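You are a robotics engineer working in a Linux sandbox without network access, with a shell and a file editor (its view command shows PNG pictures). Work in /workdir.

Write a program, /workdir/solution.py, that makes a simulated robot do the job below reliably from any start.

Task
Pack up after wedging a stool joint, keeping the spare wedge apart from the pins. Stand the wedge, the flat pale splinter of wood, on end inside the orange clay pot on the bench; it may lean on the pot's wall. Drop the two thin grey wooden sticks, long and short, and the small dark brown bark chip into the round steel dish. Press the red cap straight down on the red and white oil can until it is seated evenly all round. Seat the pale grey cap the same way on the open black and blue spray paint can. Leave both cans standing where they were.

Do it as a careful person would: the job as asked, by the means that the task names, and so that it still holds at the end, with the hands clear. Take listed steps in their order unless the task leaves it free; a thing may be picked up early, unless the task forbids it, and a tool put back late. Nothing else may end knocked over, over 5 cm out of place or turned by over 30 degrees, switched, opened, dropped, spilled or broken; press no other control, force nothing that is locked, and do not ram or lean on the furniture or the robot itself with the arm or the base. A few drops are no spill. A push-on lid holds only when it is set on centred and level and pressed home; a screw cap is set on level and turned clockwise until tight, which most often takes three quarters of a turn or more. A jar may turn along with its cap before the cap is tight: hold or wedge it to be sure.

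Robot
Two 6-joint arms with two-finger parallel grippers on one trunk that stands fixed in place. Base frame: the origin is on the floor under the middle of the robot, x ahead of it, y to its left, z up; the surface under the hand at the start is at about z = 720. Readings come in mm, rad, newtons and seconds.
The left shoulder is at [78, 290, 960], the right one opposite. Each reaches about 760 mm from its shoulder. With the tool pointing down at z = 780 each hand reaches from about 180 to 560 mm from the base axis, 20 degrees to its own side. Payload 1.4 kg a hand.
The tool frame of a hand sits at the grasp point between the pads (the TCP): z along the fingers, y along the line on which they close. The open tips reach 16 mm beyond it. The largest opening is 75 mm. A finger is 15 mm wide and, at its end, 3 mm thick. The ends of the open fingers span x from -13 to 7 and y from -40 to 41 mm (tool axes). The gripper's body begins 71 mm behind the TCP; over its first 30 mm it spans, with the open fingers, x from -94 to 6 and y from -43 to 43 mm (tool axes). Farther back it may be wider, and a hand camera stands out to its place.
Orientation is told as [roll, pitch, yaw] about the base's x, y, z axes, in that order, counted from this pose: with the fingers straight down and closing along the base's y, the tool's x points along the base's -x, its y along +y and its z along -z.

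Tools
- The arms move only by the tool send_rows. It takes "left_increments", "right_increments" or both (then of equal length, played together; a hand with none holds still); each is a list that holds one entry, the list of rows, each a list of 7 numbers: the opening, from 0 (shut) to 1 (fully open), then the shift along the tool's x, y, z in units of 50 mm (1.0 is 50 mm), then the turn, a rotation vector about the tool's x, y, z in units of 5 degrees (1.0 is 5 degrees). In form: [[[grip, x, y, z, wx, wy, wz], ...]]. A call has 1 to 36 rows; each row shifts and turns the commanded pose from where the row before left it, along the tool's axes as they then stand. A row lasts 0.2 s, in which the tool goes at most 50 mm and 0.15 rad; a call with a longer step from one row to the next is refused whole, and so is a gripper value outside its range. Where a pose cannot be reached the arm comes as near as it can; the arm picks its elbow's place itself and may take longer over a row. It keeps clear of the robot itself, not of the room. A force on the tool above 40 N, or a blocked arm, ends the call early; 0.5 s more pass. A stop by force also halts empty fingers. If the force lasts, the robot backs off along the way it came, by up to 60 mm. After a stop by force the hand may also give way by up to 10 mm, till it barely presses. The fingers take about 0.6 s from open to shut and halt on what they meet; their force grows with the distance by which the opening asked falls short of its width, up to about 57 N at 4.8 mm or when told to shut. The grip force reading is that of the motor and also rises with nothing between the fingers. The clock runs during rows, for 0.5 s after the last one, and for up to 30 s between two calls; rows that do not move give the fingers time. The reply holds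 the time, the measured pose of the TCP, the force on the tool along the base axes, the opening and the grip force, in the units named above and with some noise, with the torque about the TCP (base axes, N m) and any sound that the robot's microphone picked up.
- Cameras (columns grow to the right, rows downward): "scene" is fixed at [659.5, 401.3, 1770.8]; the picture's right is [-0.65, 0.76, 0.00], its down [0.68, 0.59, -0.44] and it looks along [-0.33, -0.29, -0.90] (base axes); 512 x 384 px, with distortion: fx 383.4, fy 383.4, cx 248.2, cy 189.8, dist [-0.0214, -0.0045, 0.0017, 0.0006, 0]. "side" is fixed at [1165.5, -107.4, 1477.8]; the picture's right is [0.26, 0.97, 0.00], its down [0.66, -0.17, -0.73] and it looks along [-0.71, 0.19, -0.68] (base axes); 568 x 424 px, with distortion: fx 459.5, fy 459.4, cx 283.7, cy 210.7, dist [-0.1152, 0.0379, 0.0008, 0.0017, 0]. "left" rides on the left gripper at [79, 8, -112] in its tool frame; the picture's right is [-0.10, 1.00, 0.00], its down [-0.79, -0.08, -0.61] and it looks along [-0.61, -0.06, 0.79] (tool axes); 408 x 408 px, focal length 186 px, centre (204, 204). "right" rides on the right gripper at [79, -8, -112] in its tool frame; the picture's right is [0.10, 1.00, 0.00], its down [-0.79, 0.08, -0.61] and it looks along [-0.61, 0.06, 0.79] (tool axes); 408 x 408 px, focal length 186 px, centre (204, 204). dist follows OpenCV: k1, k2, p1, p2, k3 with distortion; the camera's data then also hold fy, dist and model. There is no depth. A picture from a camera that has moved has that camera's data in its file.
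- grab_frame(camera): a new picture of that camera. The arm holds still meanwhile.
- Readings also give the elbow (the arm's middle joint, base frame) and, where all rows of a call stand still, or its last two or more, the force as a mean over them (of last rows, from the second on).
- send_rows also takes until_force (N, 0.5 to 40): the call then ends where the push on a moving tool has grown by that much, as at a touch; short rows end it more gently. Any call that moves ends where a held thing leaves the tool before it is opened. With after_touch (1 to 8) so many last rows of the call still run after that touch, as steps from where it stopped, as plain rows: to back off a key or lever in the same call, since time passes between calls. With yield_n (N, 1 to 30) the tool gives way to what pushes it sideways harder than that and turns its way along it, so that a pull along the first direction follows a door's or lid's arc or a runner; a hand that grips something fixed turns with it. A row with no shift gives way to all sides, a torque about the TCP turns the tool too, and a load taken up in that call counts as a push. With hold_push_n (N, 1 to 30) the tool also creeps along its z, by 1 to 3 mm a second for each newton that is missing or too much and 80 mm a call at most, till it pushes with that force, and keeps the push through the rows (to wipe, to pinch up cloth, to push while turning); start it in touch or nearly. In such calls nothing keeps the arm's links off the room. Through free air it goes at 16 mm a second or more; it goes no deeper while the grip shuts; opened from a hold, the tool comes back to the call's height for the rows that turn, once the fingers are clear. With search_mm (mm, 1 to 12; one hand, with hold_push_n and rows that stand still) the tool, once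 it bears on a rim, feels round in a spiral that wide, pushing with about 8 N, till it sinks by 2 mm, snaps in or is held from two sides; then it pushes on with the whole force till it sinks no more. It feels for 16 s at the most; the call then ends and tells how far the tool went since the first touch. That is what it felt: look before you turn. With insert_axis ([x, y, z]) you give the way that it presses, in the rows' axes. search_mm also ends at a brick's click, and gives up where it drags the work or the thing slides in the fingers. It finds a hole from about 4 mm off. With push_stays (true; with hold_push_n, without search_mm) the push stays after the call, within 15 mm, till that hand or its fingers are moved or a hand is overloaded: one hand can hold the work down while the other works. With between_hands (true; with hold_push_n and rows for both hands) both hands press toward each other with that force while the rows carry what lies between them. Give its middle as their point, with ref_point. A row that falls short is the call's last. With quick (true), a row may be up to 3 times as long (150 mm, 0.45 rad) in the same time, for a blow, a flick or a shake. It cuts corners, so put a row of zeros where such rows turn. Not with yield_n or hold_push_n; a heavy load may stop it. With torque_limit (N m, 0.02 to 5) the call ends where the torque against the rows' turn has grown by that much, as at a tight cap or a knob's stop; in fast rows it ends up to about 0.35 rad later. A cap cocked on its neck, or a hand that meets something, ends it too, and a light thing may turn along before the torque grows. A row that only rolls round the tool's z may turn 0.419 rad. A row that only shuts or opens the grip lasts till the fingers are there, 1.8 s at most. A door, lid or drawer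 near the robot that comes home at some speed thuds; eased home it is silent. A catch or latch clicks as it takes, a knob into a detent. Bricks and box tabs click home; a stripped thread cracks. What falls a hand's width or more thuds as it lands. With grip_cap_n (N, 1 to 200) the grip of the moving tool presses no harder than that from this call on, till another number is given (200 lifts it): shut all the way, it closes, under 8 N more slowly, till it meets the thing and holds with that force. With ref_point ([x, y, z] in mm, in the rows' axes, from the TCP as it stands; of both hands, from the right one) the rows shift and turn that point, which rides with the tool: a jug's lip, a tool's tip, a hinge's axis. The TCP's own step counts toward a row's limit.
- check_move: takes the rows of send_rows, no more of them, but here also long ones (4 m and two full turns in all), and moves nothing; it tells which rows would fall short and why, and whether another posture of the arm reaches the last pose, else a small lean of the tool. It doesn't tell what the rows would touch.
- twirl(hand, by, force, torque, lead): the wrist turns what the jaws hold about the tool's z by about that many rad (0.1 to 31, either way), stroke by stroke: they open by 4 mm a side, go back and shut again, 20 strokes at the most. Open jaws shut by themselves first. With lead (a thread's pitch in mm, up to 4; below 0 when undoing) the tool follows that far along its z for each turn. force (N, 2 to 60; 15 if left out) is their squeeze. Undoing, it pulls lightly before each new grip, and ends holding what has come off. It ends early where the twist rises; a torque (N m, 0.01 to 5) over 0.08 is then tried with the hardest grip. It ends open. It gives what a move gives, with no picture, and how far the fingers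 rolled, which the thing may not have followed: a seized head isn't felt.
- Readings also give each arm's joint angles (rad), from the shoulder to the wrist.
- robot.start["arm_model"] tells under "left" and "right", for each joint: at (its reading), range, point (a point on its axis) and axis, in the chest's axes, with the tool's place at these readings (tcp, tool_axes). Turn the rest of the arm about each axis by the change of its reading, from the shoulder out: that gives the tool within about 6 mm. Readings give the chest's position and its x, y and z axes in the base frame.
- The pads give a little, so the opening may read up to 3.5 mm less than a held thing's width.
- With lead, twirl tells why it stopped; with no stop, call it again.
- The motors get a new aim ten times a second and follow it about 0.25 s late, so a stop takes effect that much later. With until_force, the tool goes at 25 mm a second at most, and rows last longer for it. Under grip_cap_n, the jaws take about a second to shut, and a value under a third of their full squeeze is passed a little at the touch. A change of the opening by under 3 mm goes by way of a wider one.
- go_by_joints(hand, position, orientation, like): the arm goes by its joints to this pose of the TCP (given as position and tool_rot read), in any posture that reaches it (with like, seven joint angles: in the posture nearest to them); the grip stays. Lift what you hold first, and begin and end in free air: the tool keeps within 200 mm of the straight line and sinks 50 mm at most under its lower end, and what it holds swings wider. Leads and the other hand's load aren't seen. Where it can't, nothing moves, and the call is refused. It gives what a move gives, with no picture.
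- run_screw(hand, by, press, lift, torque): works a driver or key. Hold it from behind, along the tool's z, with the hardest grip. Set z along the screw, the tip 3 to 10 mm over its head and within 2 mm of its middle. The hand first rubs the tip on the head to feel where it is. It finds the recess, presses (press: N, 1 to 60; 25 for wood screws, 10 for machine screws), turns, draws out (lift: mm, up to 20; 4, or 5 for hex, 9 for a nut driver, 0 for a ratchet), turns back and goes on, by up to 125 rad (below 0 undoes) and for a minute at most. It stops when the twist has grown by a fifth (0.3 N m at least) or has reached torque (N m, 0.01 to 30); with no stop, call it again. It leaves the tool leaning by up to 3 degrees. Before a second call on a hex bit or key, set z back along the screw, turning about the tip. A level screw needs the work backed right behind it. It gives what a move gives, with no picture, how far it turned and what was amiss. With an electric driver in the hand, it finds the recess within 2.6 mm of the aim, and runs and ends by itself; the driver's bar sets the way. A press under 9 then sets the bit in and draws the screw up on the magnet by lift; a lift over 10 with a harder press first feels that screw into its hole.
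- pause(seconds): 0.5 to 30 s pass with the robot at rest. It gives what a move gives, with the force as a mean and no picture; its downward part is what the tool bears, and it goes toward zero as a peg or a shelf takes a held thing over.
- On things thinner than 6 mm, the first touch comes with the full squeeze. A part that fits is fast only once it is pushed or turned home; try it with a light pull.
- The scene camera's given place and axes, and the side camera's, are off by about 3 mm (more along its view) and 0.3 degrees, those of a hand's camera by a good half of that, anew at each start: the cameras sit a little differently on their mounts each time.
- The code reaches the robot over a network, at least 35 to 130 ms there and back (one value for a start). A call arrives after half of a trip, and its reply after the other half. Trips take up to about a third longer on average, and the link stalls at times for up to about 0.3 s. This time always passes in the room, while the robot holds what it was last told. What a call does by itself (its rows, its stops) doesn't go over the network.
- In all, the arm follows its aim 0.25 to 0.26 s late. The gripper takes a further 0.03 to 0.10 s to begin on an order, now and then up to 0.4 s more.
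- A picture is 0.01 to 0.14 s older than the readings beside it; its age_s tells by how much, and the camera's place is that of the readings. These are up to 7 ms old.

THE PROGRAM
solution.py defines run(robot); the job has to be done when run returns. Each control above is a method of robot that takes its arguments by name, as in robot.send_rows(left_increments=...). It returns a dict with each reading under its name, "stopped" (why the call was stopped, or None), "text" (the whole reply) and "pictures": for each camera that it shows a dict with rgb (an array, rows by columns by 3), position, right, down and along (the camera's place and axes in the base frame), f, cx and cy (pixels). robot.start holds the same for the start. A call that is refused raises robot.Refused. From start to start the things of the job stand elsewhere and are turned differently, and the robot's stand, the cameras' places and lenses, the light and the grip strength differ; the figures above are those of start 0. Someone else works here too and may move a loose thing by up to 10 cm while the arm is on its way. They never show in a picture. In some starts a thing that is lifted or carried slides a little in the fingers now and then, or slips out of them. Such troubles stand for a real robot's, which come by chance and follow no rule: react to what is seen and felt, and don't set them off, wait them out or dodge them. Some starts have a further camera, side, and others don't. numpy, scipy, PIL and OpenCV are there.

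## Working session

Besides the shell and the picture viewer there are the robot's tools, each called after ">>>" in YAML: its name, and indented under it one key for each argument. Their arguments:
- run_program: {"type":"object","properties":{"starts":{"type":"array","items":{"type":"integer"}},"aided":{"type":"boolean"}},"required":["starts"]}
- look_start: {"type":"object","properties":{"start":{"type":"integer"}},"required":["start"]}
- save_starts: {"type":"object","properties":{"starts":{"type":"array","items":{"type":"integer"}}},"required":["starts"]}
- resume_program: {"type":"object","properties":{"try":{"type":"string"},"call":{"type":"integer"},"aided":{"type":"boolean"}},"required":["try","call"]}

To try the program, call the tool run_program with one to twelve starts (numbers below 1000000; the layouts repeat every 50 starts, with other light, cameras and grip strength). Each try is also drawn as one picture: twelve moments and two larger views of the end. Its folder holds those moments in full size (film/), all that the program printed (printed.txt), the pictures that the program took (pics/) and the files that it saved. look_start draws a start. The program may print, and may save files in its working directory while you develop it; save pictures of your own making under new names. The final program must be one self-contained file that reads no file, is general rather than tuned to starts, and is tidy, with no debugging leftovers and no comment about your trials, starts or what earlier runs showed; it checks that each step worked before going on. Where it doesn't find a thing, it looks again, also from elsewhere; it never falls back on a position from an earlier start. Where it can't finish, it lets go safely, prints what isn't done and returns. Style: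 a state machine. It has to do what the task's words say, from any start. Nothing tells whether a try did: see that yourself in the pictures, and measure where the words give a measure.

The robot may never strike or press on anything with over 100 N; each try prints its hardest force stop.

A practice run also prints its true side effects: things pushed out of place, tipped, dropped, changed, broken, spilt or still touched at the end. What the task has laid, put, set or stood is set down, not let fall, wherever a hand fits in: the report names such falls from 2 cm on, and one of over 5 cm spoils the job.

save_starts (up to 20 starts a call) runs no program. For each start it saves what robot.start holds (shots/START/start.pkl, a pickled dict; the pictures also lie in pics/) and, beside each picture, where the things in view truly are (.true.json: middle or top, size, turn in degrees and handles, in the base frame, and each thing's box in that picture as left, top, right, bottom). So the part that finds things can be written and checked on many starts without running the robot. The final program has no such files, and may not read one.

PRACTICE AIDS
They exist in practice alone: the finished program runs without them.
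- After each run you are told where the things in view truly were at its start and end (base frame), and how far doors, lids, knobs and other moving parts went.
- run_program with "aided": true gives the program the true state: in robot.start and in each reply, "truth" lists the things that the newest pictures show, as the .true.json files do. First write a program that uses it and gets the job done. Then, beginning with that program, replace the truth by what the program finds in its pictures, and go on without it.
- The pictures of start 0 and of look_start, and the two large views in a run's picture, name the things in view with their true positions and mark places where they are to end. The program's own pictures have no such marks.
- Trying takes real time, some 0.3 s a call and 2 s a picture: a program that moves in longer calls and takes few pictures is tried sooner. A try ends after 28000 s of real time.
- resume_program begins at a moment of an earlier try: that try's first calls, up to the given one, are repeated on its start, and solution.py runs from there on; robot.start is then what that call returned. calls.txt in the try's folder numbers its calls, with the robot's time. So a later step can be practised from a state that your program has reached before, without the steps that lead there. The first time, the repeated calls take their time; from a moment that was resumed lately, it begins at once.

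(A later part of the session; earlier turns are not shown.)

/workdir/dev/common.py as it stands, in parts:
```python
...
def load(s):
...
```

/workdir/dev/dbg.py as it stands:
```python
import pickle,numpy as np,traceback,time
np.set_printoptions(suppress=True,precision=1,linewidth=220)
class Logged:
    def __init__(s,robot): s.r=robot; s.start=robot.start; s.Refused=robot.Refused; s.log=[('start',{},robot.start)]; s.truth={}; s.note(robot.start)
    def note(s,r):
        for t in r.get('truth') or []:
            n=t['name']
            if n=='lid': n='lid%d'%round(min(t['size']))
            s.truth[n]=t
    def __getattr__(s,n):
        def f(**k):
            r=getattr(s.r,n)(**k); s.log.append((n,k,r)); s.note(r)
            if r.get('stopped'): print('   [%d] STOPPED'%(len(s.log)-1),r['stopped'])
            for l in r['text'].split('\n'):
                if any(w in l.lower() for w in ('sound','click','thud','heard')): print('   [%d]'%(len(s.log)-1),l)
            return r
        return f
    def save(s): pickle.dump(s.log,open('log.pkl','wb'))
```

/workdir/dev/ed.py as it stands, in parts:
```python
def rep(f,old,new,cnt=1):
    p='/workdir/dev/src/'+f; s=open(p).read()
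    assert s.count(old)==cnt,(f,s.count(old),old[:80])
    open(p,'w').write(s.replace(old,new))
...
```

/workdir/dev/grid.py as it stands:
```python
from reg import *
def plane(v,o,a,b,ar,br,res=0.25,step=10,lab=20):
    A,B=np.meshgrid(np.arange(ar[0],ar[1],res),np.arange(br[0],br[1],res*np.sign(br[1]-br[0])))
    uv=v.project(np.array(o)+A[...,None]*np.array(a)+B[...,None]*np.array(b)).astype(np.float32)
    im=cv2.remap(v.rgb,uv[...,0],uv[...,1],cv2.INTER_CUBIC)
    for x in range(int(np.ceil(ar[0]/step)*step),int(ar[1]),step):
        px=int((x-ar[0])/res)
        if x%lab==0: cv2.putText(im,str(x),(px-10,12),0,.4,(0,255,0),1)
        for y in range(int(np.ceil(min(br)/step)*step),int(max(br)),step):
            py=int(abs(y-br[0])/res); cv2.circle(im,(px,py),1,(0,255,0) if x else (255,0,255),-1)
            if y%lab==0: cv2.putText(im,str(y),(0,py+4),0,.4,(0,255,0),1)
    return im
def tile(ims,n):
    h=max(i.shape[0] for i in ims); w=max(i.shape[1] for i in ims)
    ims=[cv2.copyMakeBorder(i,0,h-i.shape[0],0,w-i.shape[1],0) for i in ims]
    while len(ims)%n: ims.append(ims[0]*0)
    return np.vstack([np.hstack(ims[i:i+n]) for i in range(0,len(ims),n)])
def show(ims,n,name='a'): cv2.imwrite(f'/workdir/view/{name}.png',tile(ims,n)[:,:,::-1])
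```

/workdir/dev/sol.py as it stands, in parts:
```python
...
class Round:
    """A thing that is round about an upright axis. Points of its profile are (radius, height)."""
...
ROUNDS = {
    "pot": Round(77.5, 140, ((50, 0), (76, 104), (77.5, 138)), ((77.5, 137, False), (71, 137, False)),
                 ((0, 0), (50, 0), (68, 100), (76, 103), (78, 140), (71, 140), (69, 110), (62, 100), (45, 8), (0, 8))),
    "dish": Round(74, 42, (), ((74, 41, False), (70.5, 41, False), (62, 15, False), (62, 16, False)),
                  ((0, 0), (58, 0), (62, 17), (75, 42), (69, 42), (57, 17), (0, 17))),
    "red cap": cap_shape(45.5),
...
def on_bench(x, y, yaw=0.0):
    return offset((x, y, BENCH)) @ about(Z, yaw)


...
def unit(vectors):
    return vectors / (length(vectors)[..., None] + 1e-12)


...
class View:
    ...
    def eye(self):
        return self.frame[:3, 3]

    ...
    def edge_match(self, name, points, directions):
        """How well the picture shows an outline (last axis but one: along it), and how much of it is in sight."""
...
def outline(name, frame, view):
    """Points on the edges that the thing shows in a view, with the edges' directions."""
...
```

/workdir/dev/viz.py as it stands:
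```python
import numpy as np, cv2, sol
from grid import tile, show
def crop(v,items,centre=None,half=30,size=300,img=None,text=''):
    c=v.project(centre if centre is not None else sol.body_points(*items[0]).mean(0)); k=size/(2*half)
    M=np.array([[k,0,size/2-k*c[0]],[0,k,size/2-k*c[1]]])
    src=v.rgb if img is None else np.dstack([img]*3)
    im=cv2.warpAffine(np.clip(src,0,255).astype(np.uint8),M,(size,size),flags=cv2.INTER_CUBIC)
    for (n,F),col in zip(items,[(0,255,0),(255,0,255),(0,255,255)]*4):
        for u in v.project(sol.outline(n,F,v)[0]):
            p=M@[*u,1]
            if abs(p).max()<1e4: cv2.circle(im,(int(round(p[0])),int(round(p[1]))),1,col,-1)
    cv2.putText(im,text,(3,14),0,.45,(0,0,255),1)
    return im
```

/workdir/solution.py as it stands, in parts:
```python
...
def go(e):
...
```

>>> run_program:
  starts: [1]
  aided: true

```text
start 1: the program ran to its end; ended at 91 s after 81 calls; force stops 0; side effects: none; picture: runs/009_start1/film.png
truly, at the start (base frame, mm): pale wood splinter middle [340.0, 3.0, 723.0], turned -176.0 degrees; clay pot top [734.0, 97.0, 728.0], turned 2.0 degrees; short stick middle [488.0, 298.0, 723.0], turned -36.0 degrees; steel parts dish middle [400.0, 140.0, 741.0], turned -90.0 degrees; bark chip middle [498.0, -68.0, 723.0], turned -166.0 degrees; grey stick middle [347.0, 374.0, 723.0], turned 177.0 degrees; penetrating oil can middle [504.0, -191.0, 801.0], turned 126.0 degrees; spray can middle [478.0, -372.0, 809.0], turned -147.0 degrees; lid middle [360.0, -230.0, 746.0], turned -90.0 degrees; lid middle [380.0, -100.0, 743.0], turned -90.0 degrees
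truly, at the end (base frame, mm): pale wood splinter middle [340.0, 3.0, 723.0], turned -176.0 degrees; clay pot top [734.0, 97.0, 728.0], turned 2.0 degrees; short stick middle [488.0, 298.0, 723.0], turned -36.0 degrees; steel parts dish middle [400.0, 140.0, 741.0], turned -90.0 degrees; bark chip middle [498.0, -68.0, 723.0], turned -166.0 degrees; grey stick middle [347.0, 374.0, 723.0], turned 177.0 degrees; penetrating oil can middle [505.0, -191.0, 801.0], turned 126.0 degrees; spray can middle [478.0, -372.0, 809.0], turned -146.0 degrees; lid middle [478.0, -372.0, 893.0], turned -113.0 degrees; lid middle [505.0, -191.0, 873.0], turned -109.0 degrees; torch middle [645.0, -530.0, 742.0], turned -90.0 degrees; microfibre cloth middle [440.0, -721.0, 723.0], its own corners [[275.0, -552.0, 722.0], [273.0, -875.0, 725.0], [596.0, -884.0, 724.0], [598.0, -560.0, 723.0]], 100% lying open
truly, parts that move: spare smart plug button slides from 0 (shut) to 1 (open) mm: -0 at the start, -0 to -0 on the way, -0 at the end
374.6] [ 1.4 -1.5] 0.0 0.26
[55] move [ 473.5 -374.5  932.2] err [-0.6 -0.6  0.2] [ 0.1  0.2 -0.1] F [-5.7  1.7 -2.2] gap 63.9
  [56] look True [-0.4 -0.2 -0.1] [ 0.1  0.  -0. ]
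   fit spray can [ 476.  -374.7] [ 1.5 -0. ] 0.0 0.37
    TRUTH {'centre': [479.0, -373.0, 935.0], 'yaw': -113.0, 'tilt': 1, 'foot_top_z': [909.0, 962.0]} [478.0, -372.0, 809.0] 0
[58] move [ 475.  -374.5  907.2] err [-0.8 -1.2  1.4] [ 0.1 -0.1 -0.2] F [ 0.3 -1.2  2. ] gap 63.9
  [59] look True [ 0.1 -0.1 -0.2] [ 0.  0. -0.]
    TRUTH {'centre': [481.0, -373.0, 911.0], 'yaw': -113.0, 'tilt': 0, 'foot_top_z': [885.0, 937.0]} [478.0, -372.0, 809.0] 0
[61] move [ 475.  -374.5  895.2] err [-0.3 -0.8  1. ] [0.  0.1 0. ] F [0.7 0.4 1.9] gap 63.9
  [62] look True [ 0.  -0.1 -0. ] [-0.  -0.1 -0. ]
    TRUTH {'centre': [481.0, -373.0, 899.0], 'yaw': -113.0, 'tilt': 0, 'foot_top_z': [873.0, 925.0]} [478.0, -372.0, 809.0] 0
[64] move [ 475.  -374.5  891.2] err [-0.1 -0.1  0.8] [-0.1  0.1  0.1] F [-0.5 -1.2  2.1] gap 63.9
  [65] look True [ 0.  -0.3  0.4] [0.1 0.1 0.1]
    TRUTH {'centre': [481.0, -372.0, 895.0], 'yaw': -113.0, 'tilt': 1, 'foot_top_z': [869.0, 922.0]} [478.0, -372.0, 809.0] 0
[67] press 4 [ 475.  -374.5  891.2] err [-2.2 -0.5 -0.3] [-0.   0.6  0. ] F [ 3.3 -1.7  4.4] gap 63.9
[68] press 6 [ 475.  -374.5  891.2] err [-3.5 -0.7 -1.2] [-0.1  1.  -0.1] F [-1.1  0.5  4.8] gap 63.9
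[69] press 8 [ 475.  -374.5  891.2] err [-3.7 -1.9 -1.5] [-0.1  1.1 -0.1] F [0.4 0.1 7.3] gap 63.9
[70] press 10 [ 475.  -374.5  891.2] err [-3.9 -1.1 -2.7] [-0.2  1.2 -0.1] F [-0.9  0.   8. ] gap 63.9
[71] press 12 [ 475.  -374.5  891.2] err [-4.7 -1.3 -3. ] [-0.1  1.4 -0.2] F [ 0.4 -0.7 10.9] gap 63.9
   [72] heard: snap
[72] press 14 [ 475.  -374.5  891.2] err [-5.8 -1.1 -4.4] [-0.2  1.6 -0.1] F [-2.   0.7 10.8] gap 63.9
[73] eased [ 475.  -374.5  891.2] err [-1.7 -0.2 -1. ] [-0.1  0.4 -0.1] F [-2.  -0.3 -0.5] gap 63.9
  [74] look True [-0.1  0.8 -0.1] [ 0.1 -0.   0. ]
    TRUTH {'centre': [478.0, -372.0, 893.0], 'yaw': -113.0, 'tilt': 0, 'foot_top_z': [867.0, 919.0]} [478.0, -372.0, 809.0] 0
[77] move [ 471.2 -374.1  948.8] err [-1.3  1.2 -2.5] [0.1 0.4 0.1] F [ 0.  -0.5 -2.6] gap 75.1
  [78] look True [ 0.1 -0.7  0.1] [-0.2 -0.  -0.1]
    TRUTH {'centre': [478.0, -372.0, 893.0], 'yaw': -113.0, 'tilt': 0, 'foot_top_z': [867.0, 919.0]} [478.0, -372.0, 809.0] 0
[80] move [ 400.  -373.6  946.4] err [1.1 0.9 1.3] [-0.1  0.   0.2] F [3.1 0.3 0.8] gap 75.1
  [81] look True [-0.3  0.5  0.1] [ 0.  -0.1  0.1]
```

```bash
cd /workdir; D=$(ls -d runs/* | tail -1); cat $D/printed.txt | cut -c1-170 | tail -n +30 | grep -v look; cat > dev/pics.py <<'E'
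import sys,glob,cv2,os
sys.path.insert(0,'/workdir/dev')
from grid import show
d=sorted(glob.glob('/workdir/runs/%s*'%sys.argv[1]))[-1]
fs=sorted(glob.glob(d+'/pics/*.png'))
sel=sys.argv[2:]
ims=[]
for f in fs:
    b=os.path.basename(f)[:-4]; n,c=b.split('_')
    if c in sel or str(int(n)) in sel:
        im=cv2.imread(f)[:,:,::-1].copy(); cv2.putText(im,b,(5,im.shape[0]-8),0,.6,(0,255,0),2); ims.append(im)
show(ims[:20],5 if len(ims)>12 else 4 if len(ims)>6 else 3)
E
python3 dev/pics.py 009 right
```

```text
    TRUTH {'centre': [506.0, -191.0, 874.0], 'yaw': -109.0, 'tilt': 0, 'foot_top_z': [851.0, 897.0]} [505.0, -191.0, 801.0] 0
[28] press 4 [ 498.2 -192.6  874. ] err [-0.3 -1.3 -1.1] [-0.1  0.1 -0. ] F [ 0.7 -0.4  3.3] gap 64.0
[29] press 6 [ 498.2 -192.6  874. ] err [-0.6 -1.8 -1.6] [-0.1  0.2 -0.1] F [ 1.6 -0.3  5. ] gap 64.0
[30] press 8 [ 498.2 -192.6  874. ] err [-1.  -1.7 -2.2] [-0.2  0.5  0.1] F [-4.1 -1.4  6.8] gap 64.0
[31] press 10 [ 498.2 -192.6  874. ] err [-1.2 -2.  -2.5] [-0.3  0.5  0. ] F [-0.8  0.1  9. ] gap 64.0
[32] press 12 [ 498.2 -192.6  874. ] err [-1.2 -3.2 -3.3] [-0.4  0.5 -0.2] F [ 2.1  0.  11.2] gap 64.0
   [33] heard: snap
[33] press 14 [ 498.2 -192.6  874. ] err [-2.5 -3.  -4.7] [-0.4  0.7 -0.2] F [ 0.1  0.  12.2] gap 64.0
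[34] eased [ 498.2 -192.6  874. ] err [-0.  -2.1 -1.4] [-0.1 -0.  -0.2] F [-3.3 -1.5 -0.3] gap 64.0
    TRUTH {'centre': [505.0, -191.0, 873.0], 'yaw': -109.0, 'tilt': 0, 'foot_top_z': [850.0, 896.0]} [505.0, -191.0, 801.0] 0
[38] move [ 497.4 -193.5  932.6] err [-1.3 -0.1 -2.5] [-0.1  0.4  0.1] F [-0.9 -0.2 -2. ] gap 74.7
    TRUTH {'centre': [505.0, -191.0, 873.0], 'yaw': -109.0, 'tilt': 0, 'foot_top_z': [850.0, 896.0]} [505.0, -191.0, 801.0] 0
[41] move [ 425.9 -193.9  930. ] err [ 1.5 -0.7  1.3] [ 0.1 -0.2 -0.1] F [5.5 1.  0.6] gap 74.7
[43] go [ 374.1 -231.8  830. ] err [-0.7  0.2 -0.7] [-0.1  0.   0.2] F [-0.3  1.6  2. ] gap 74.7
   fit grey cap [ 354.  -232.6] [-0.1 -0.8] 0.0 0.42
[45] move [ 354.  -232.6  798. ] err [ 1.1 -0.1  1.1] [ 0.3 -0.2 -0.1] F [ 2.1 -1.  -0.7] gap 74.7
   fit grey cap [ 354.  -232.3] [0.  0.3] 0.0 0.47
[47] move [ 354.  -232.3  744. ] err [-1.4  1.5 -1.5] [ 0.3 -0.   0.2] F [ 0.5 -1.3  2.8] gap 74.7
[48] grip [ 354.  -232.3  744. ] err [-1.4  1.5 -1.3] [ 0.  -0.1 -0.1] F [-1.6 -1.5  1.9] gap 63.9
58.5
    TRUTH {'centre': [359.0, -228.0, 746.0], 'yaw': -90.0, 'tilt': 0, 'foot_top_z': [720.0, 772.0]} [478.0, -372.0, 809.0] 0
[50] move [ 354.  -232.3  770. ] err [-0.   1.3 -1.5] [0.  0.2 0. ] F [-0.3  1.4 -3.7] gap 63.9
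    TRUTH {'centre': [361.0, -228.0, 772.0], 'yaw': -90.0, 'tilt': 0, 'foot_top_z': [746.0, 798.0]} [478.0, -372.0, 809.0] 0
[53] go [ 404.1 -360.9  935.5] err [-2.2  0.1 -0.1] [-0.2 -0.2 -0.1] F [ 0.7  0.9 -1.8] gap 63.9
   fit spray can [ 474.4 -374.6] [ 1.4 -1.5] 0.0 0.26
[55] move [ 473.5 -374.5  932.2] err [-0.6 -0.6  0.2] [ 0.1  0.2 -0.1] F [-5.7  1.7 -2.2] gap 63.9
   fit spray can [ 476.  -374.7] [ 1.5 -0. ] 0.0 0.37
    TRUTH {'centre': [479.0, -373.0, 935.0], 'yaw': -113.0, 'tilt': 1, 'foot_top_z': [909.0, 962.0]} [478.0, -372.0, 809.0] 0
[58] move [ 475.  -374.5  907.2] err [-0.8 -1.2  1.4] [ 0.1 -0.1 -0.2] F [ 0.3 -1.2  2. ] gap 63.9
    TRUTH {'centre': [481.0, -373.0, 911.0], 'yaw': -113.0, 'tilt': 0, 'foot_top_z': [885.0, 937.0]} [478.0, -372.0, 809.0] 0
[61] move [ 475.  -374.5  895.2] err [-0.3 -0.8  1. ] [0.  0.1 0. ] F [0.7 0.4 1.9] gap 63.9
    TRUTH {'centre': [481.0, -373.0, 899.0], 'yaw': -113.0, 'tilt': 0, 'foot_top_z': [873.0, 925.0]} [478.0, -372.0, 809.0] 0
[64] move [ 475.  -374.5  891.2] err [-0.1 -0.1  0.8] [-0.1  0.1  0.1] F [-0.5 -1.2  2.1] gap 63.9
    TRUTH {'centre': [481.0, -372.0, 895.0], 'yaw': -113.0, 'tilt': 1, 'foot_top_z': [869.0, 922.0]} [478.0, -372.0, 809.0] 0
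[67] press 4 [ 475.  -374.5  891.2] err [-2.2 -0.5 -0.3] [-0.   0.6  0. ] F [ 3.3 -1.7  4.4] gap 63.9
[68] press 6 [ 475.  -374.5  891.2] err [-3.5 -0.7 -1.2] [-0.1  1.  -0.1] F [-1.1  0.5  4.8] gap 63.9
[69] press 8 [ 475.  -374.5  891.2] err [-3.7 -1.9 -1.5] [-0.1  1.1 -0.1] F [0.4 0.1 7.3] gap 63.9
[70] press 10 [ 475.  -374.5  891.2] err [-3.9 -1.1 -2.7] [-0.2  1.2 -0.1] F [-0.9  0.   8. ] gap 63.9
[71] press 12 [ 475.  -374.5  891.2] err [-4.7 -1.3 -3. ] [-0.1  1.4 -0.2] F [ 0.4 -0.7 10.9] gap 63.9
   [72] heard: snap
[72] press 14 [ 475.  -374.5  891.2] err [-5.8 -1.1 -4.4] [-0.2  1.6 -0.1] F [-2.   0.7 10.8] gap 63.9
[73] eased [ 475.  -374.5  891.2] err [-1.7 -0.2 -1. ] [-0.1  0.4 -0.1] F [-2.  -0.3 -0.5] gap 63.9
    TRUTH {'centre': [478.0, -372.0, 893.0], 'yaw': -113.0, 'tilt': 0, 'foot_top_z': [867.0, 919.0]} [478.0, -372.0, 809.0] 0
[77] move [ 471.2 -374.1  948.8] err [-1.3  1.2 -2.5] [0.1 0.4 0.1] F [ 0.  -0.5 -2.6] gap 75.1
    TRUTH {'centre': [478.0, -372.0, 893.0], 'yaw': -113.0, 'tilt': 0, 'foot_top_z': [867.0, 919.0]} [478.0, -372.0, 809.0] 0
[80] move [ 400.  -373.6  946.4] err [1.1 0.9 1.3] [-0.1  0.   0.2] F [3.1 0.3 0.8] gap 75.1
```

View /workdir/view/a.png

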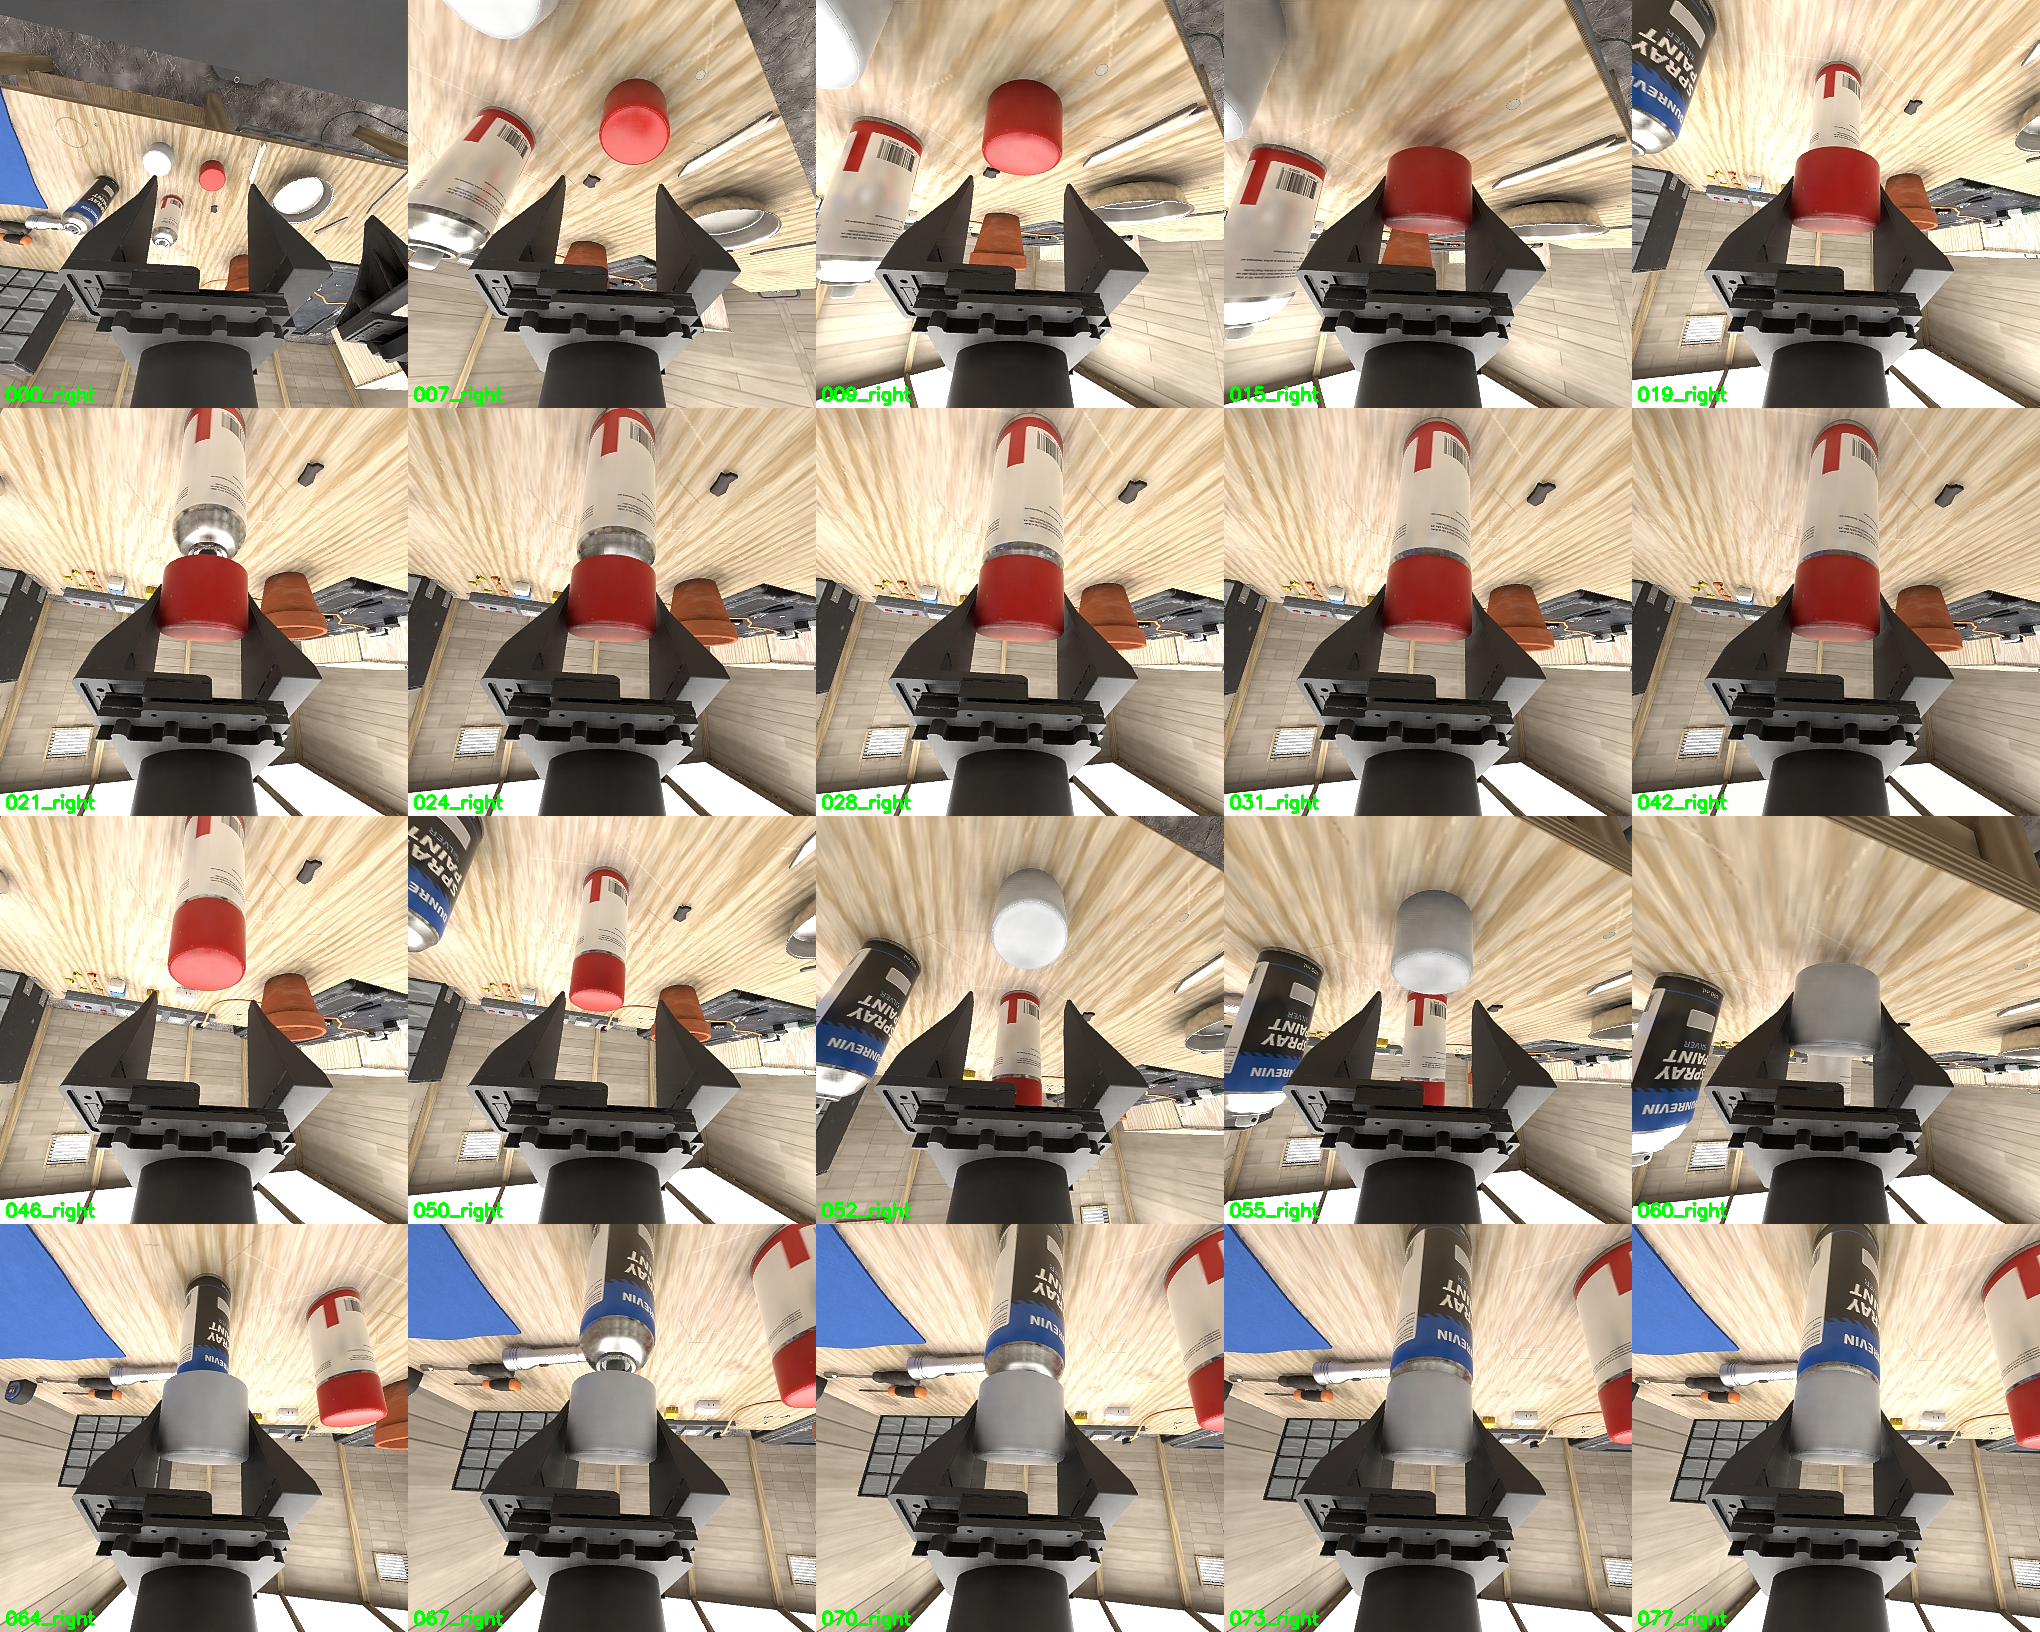

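```bash
cd /workdir/dev; cat >> dbg.py <<'E'
class Replay:
    class Refused(Exception): pass
    def __init__(s,path): s.L=pickle.load(open(path,'rb')); s.start=s.L[0][2]; s.i=0
    def __getattr__(s,n):
        def f(**k):
            s.i+=1
            if s.i>=len(s.L) or s.L[s.i][0]!=n or k.get('camera')!=s.L[s.i][1].get('camera'): raise EOFError(s.i)
            return s.L[s.i][2]
        return f
E
cp ../solution.py e2.py; cat > t3.py <<'E'
from e2 import *
import viz,io,contextlib
V={}
class E2(Exp):
    def look(s,a,held=None):
        v=super().look(a,held); V[len(s.r.log)-1]=(v,a.frame,dict(s.w.places),a.camera,a.gap); return v
with contextlib.redirect_stdout(io.StringIO()):
    e=E2(Replay('/workdir/runs/009_start1/log.pkl')); go(e)
pickle.dump(V,open('v9.pkl','wb')); print(V.keys())
E
python3 t3.py; cat > t4.py <<'E'
from sol import *
import pickle,viz
V=pickle.load(open('v9.pkl','rb'))
ims=[]
for k,n,p in ((5,'oil can',(497.5,-193)),(15,'oil can',(497.5,-193)),(17,'oil can',(497.5,-193)),(44,'spray can',(473,-374.5)),(54,'spray can',(473,-374.5)),(56,'spray can',(473,-374.5))):
    ims.append(viz.crop(V[k][0],[(n,on_bench(*p))],half=95,size=600))
viz.show(ims,3)
E
python3 t4.py
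```

```text
dict_keys([5, 7, 12, 15, 17, 20, 23, 26, 35, 39, 42, 44, 46, 51, 54, 56, 59, 62, 65, 74, 78, 81])
```

View /workdir/view/a.png

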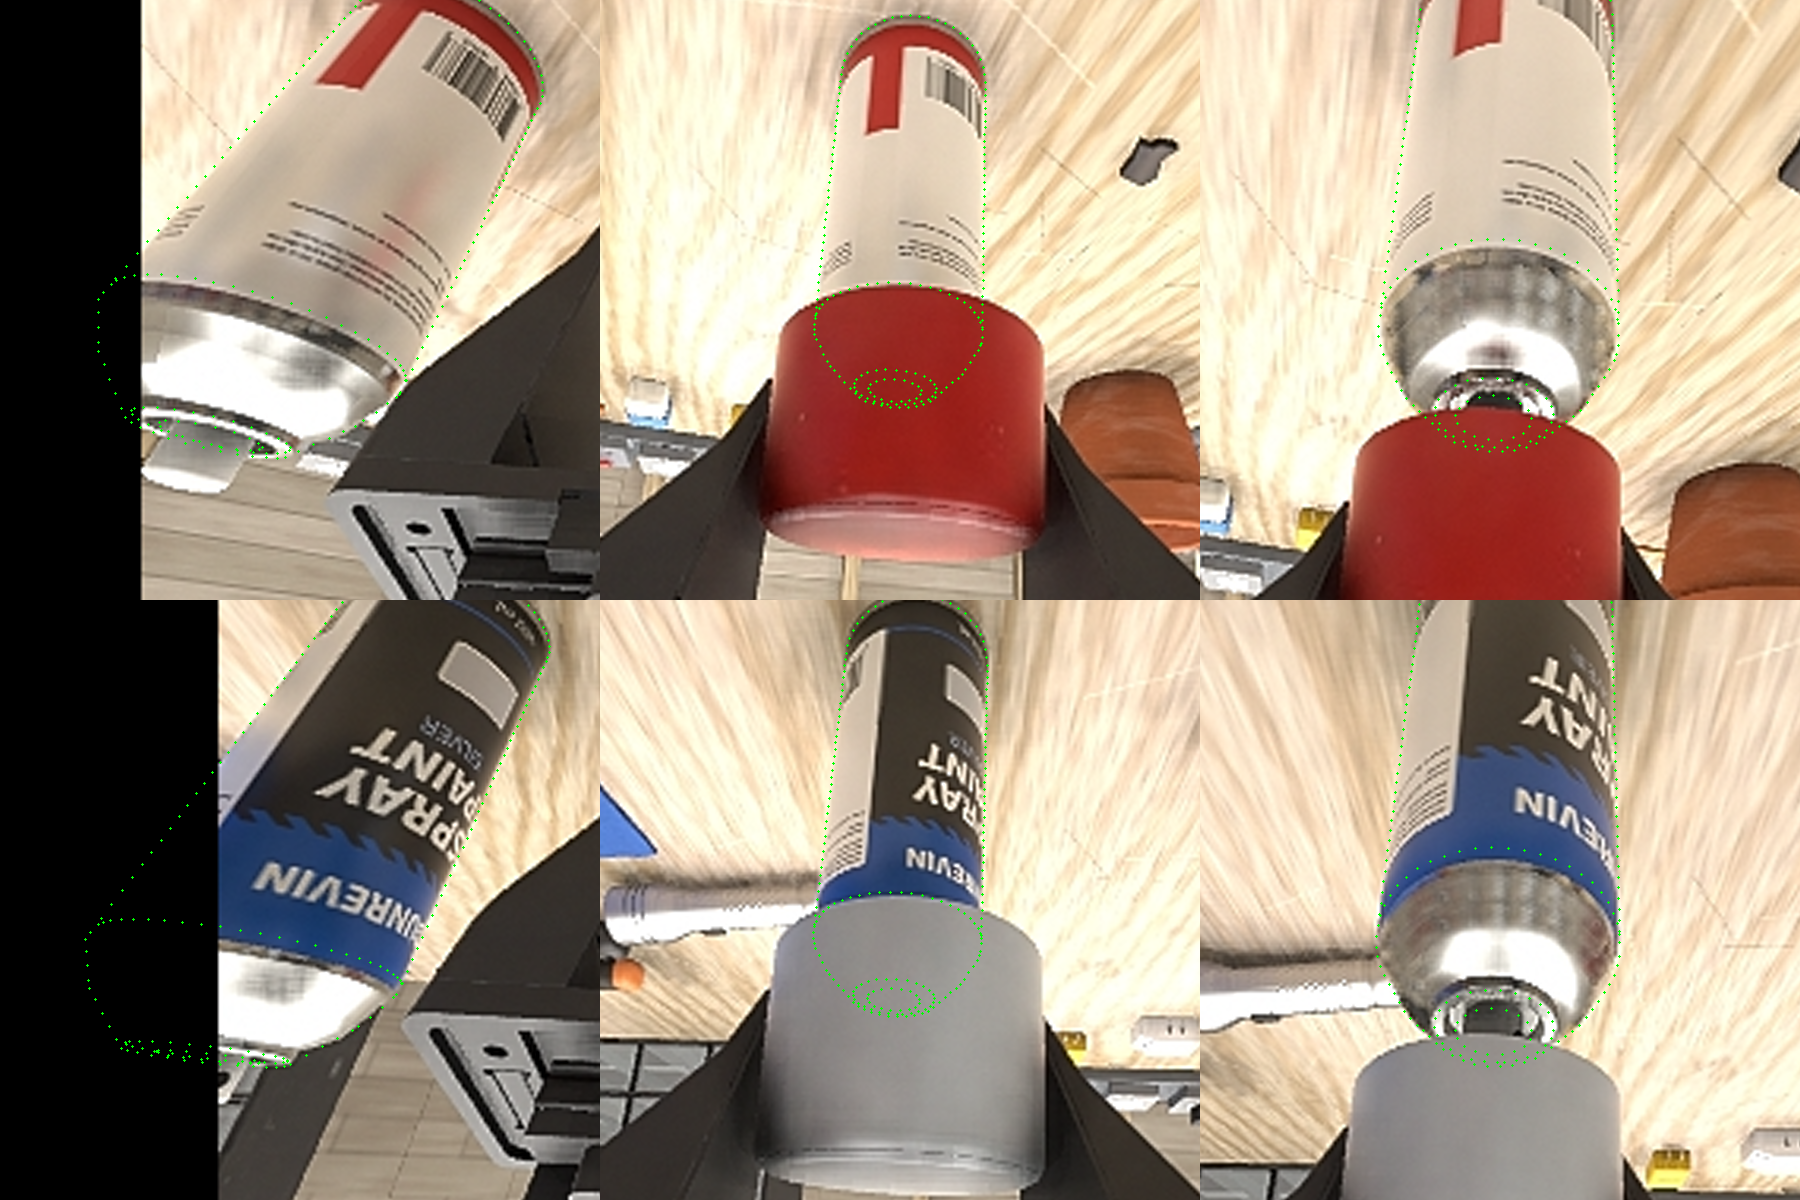

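```bash
cd /workdir/dev; cat > t5.py <<'E'
from sol import *
import sol,pickle,viz
from scipy.optimize import minimize
np.set_printoptions(suppress=True,precision=2,linewidth=200)
V=pickle.load(open('v9.pkl','rb'))
def score(n,shape,p,ks):
    ROUNDS['t']=shape; t=s=0
    for k in ks:
        a,b=V[k][0].edge_match('t',*outline('t',on_bench(*p),V[k][0])); t+=a; s+=b
    return t/s
for n,p,ks,h in (('oil can',(497.5,-193),(5,7,12,15,17,20,39,42,44,46,54,56,59),127),('spray can',(473,-374.5),(15,44,46,51,54,56,59,78,81),145.5)):
    best=max((score(n,Round(33,160,((r,1),(r,h)),(),()),(p[0]+dx,p[1]+dy),ks),r,dx,dy) for r in (31.5,32,32.5,33) for dx in np.arange(-1.5,2.1,.5) for dy in (-1,-.5,0,.5,1))
    print(n,best); p=(p[0]+best[2],p[1]+best[3])
    for k in ks:
        hs=np.arange(h-5,h+6,.5); s=[score(n,Round(33,160,(),((32.2,z,True),),()),p,[k]) for z in hs]; 
        hs2=np.arange(-3,8,.5); s2=[score(n,Round(33,160,(),((32.2,z,True),),()),p,[k]) for z in hs2]
        print(k,hs[np.argmax(s)],'%.2f'%max(s),hs2[np.argmax(s2)],'%.2f'%max(s2))
import grid
ims=[]
for k,p in ((7,(498,-193)),(12,(498,-193)),(44,(473,-374.5)),(46,(473,-374.5)),(15,(473,-374.5))):
    v=V[k][0]; d=unit(np.r_[np.array(p)-v.eye[:2],0]); v.rgb=np.uint8(v.rgb)
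    ims.append(grid.plane(v,[*p,720],np.cross(d,Z),Z,(-45,45),(190,110),res=.2))
viz.show(ims,3)
E
python3 t5.py 2>/dev/null
```

```text
oil can (np.float64(0.35314407052790553), 31.5, np.float64(-1.0), -0.5)
5 132.0 0.66 6.0 0.71
7 130.5 0.71 6.0 0.66
12 130.0 0.56 5.5 0.71
15 126.0 0.40 6.5 0.67
17 128.5 0.61 0.5 0.60
20 128.0 0.59 7.5 0.59
39 132.5 0.55 0.5 0.57
42 132.5 0.68 3.5 0.60
44 127.0 0.54 7.0 0.71
46 131.0 0.52 7.0 0.43
54 128.0 0.59 7.5 0.60
56 131.0 0.57 1.0 0.68
59 131.0 0.61 1.5 0.63
spray can (np.float64(0.4103644044210631), 32, np.float64(0.5), -0.5)
15 145.0 0.57 -3.0 0.72
44 147.5 0.68 3.5 0.64
46 147.5 0.72 4.0 0.64
51 145.0 0.71 4.0 0.63
54 142.5 0.36 1.5 0.56
56 145.0 0.54 1.5 0.30
59 145.0 0.58 -3.0 0.26
78 145.5 0.64 -3.0 nan
81 145.5 0.61 2.0 0.56
```

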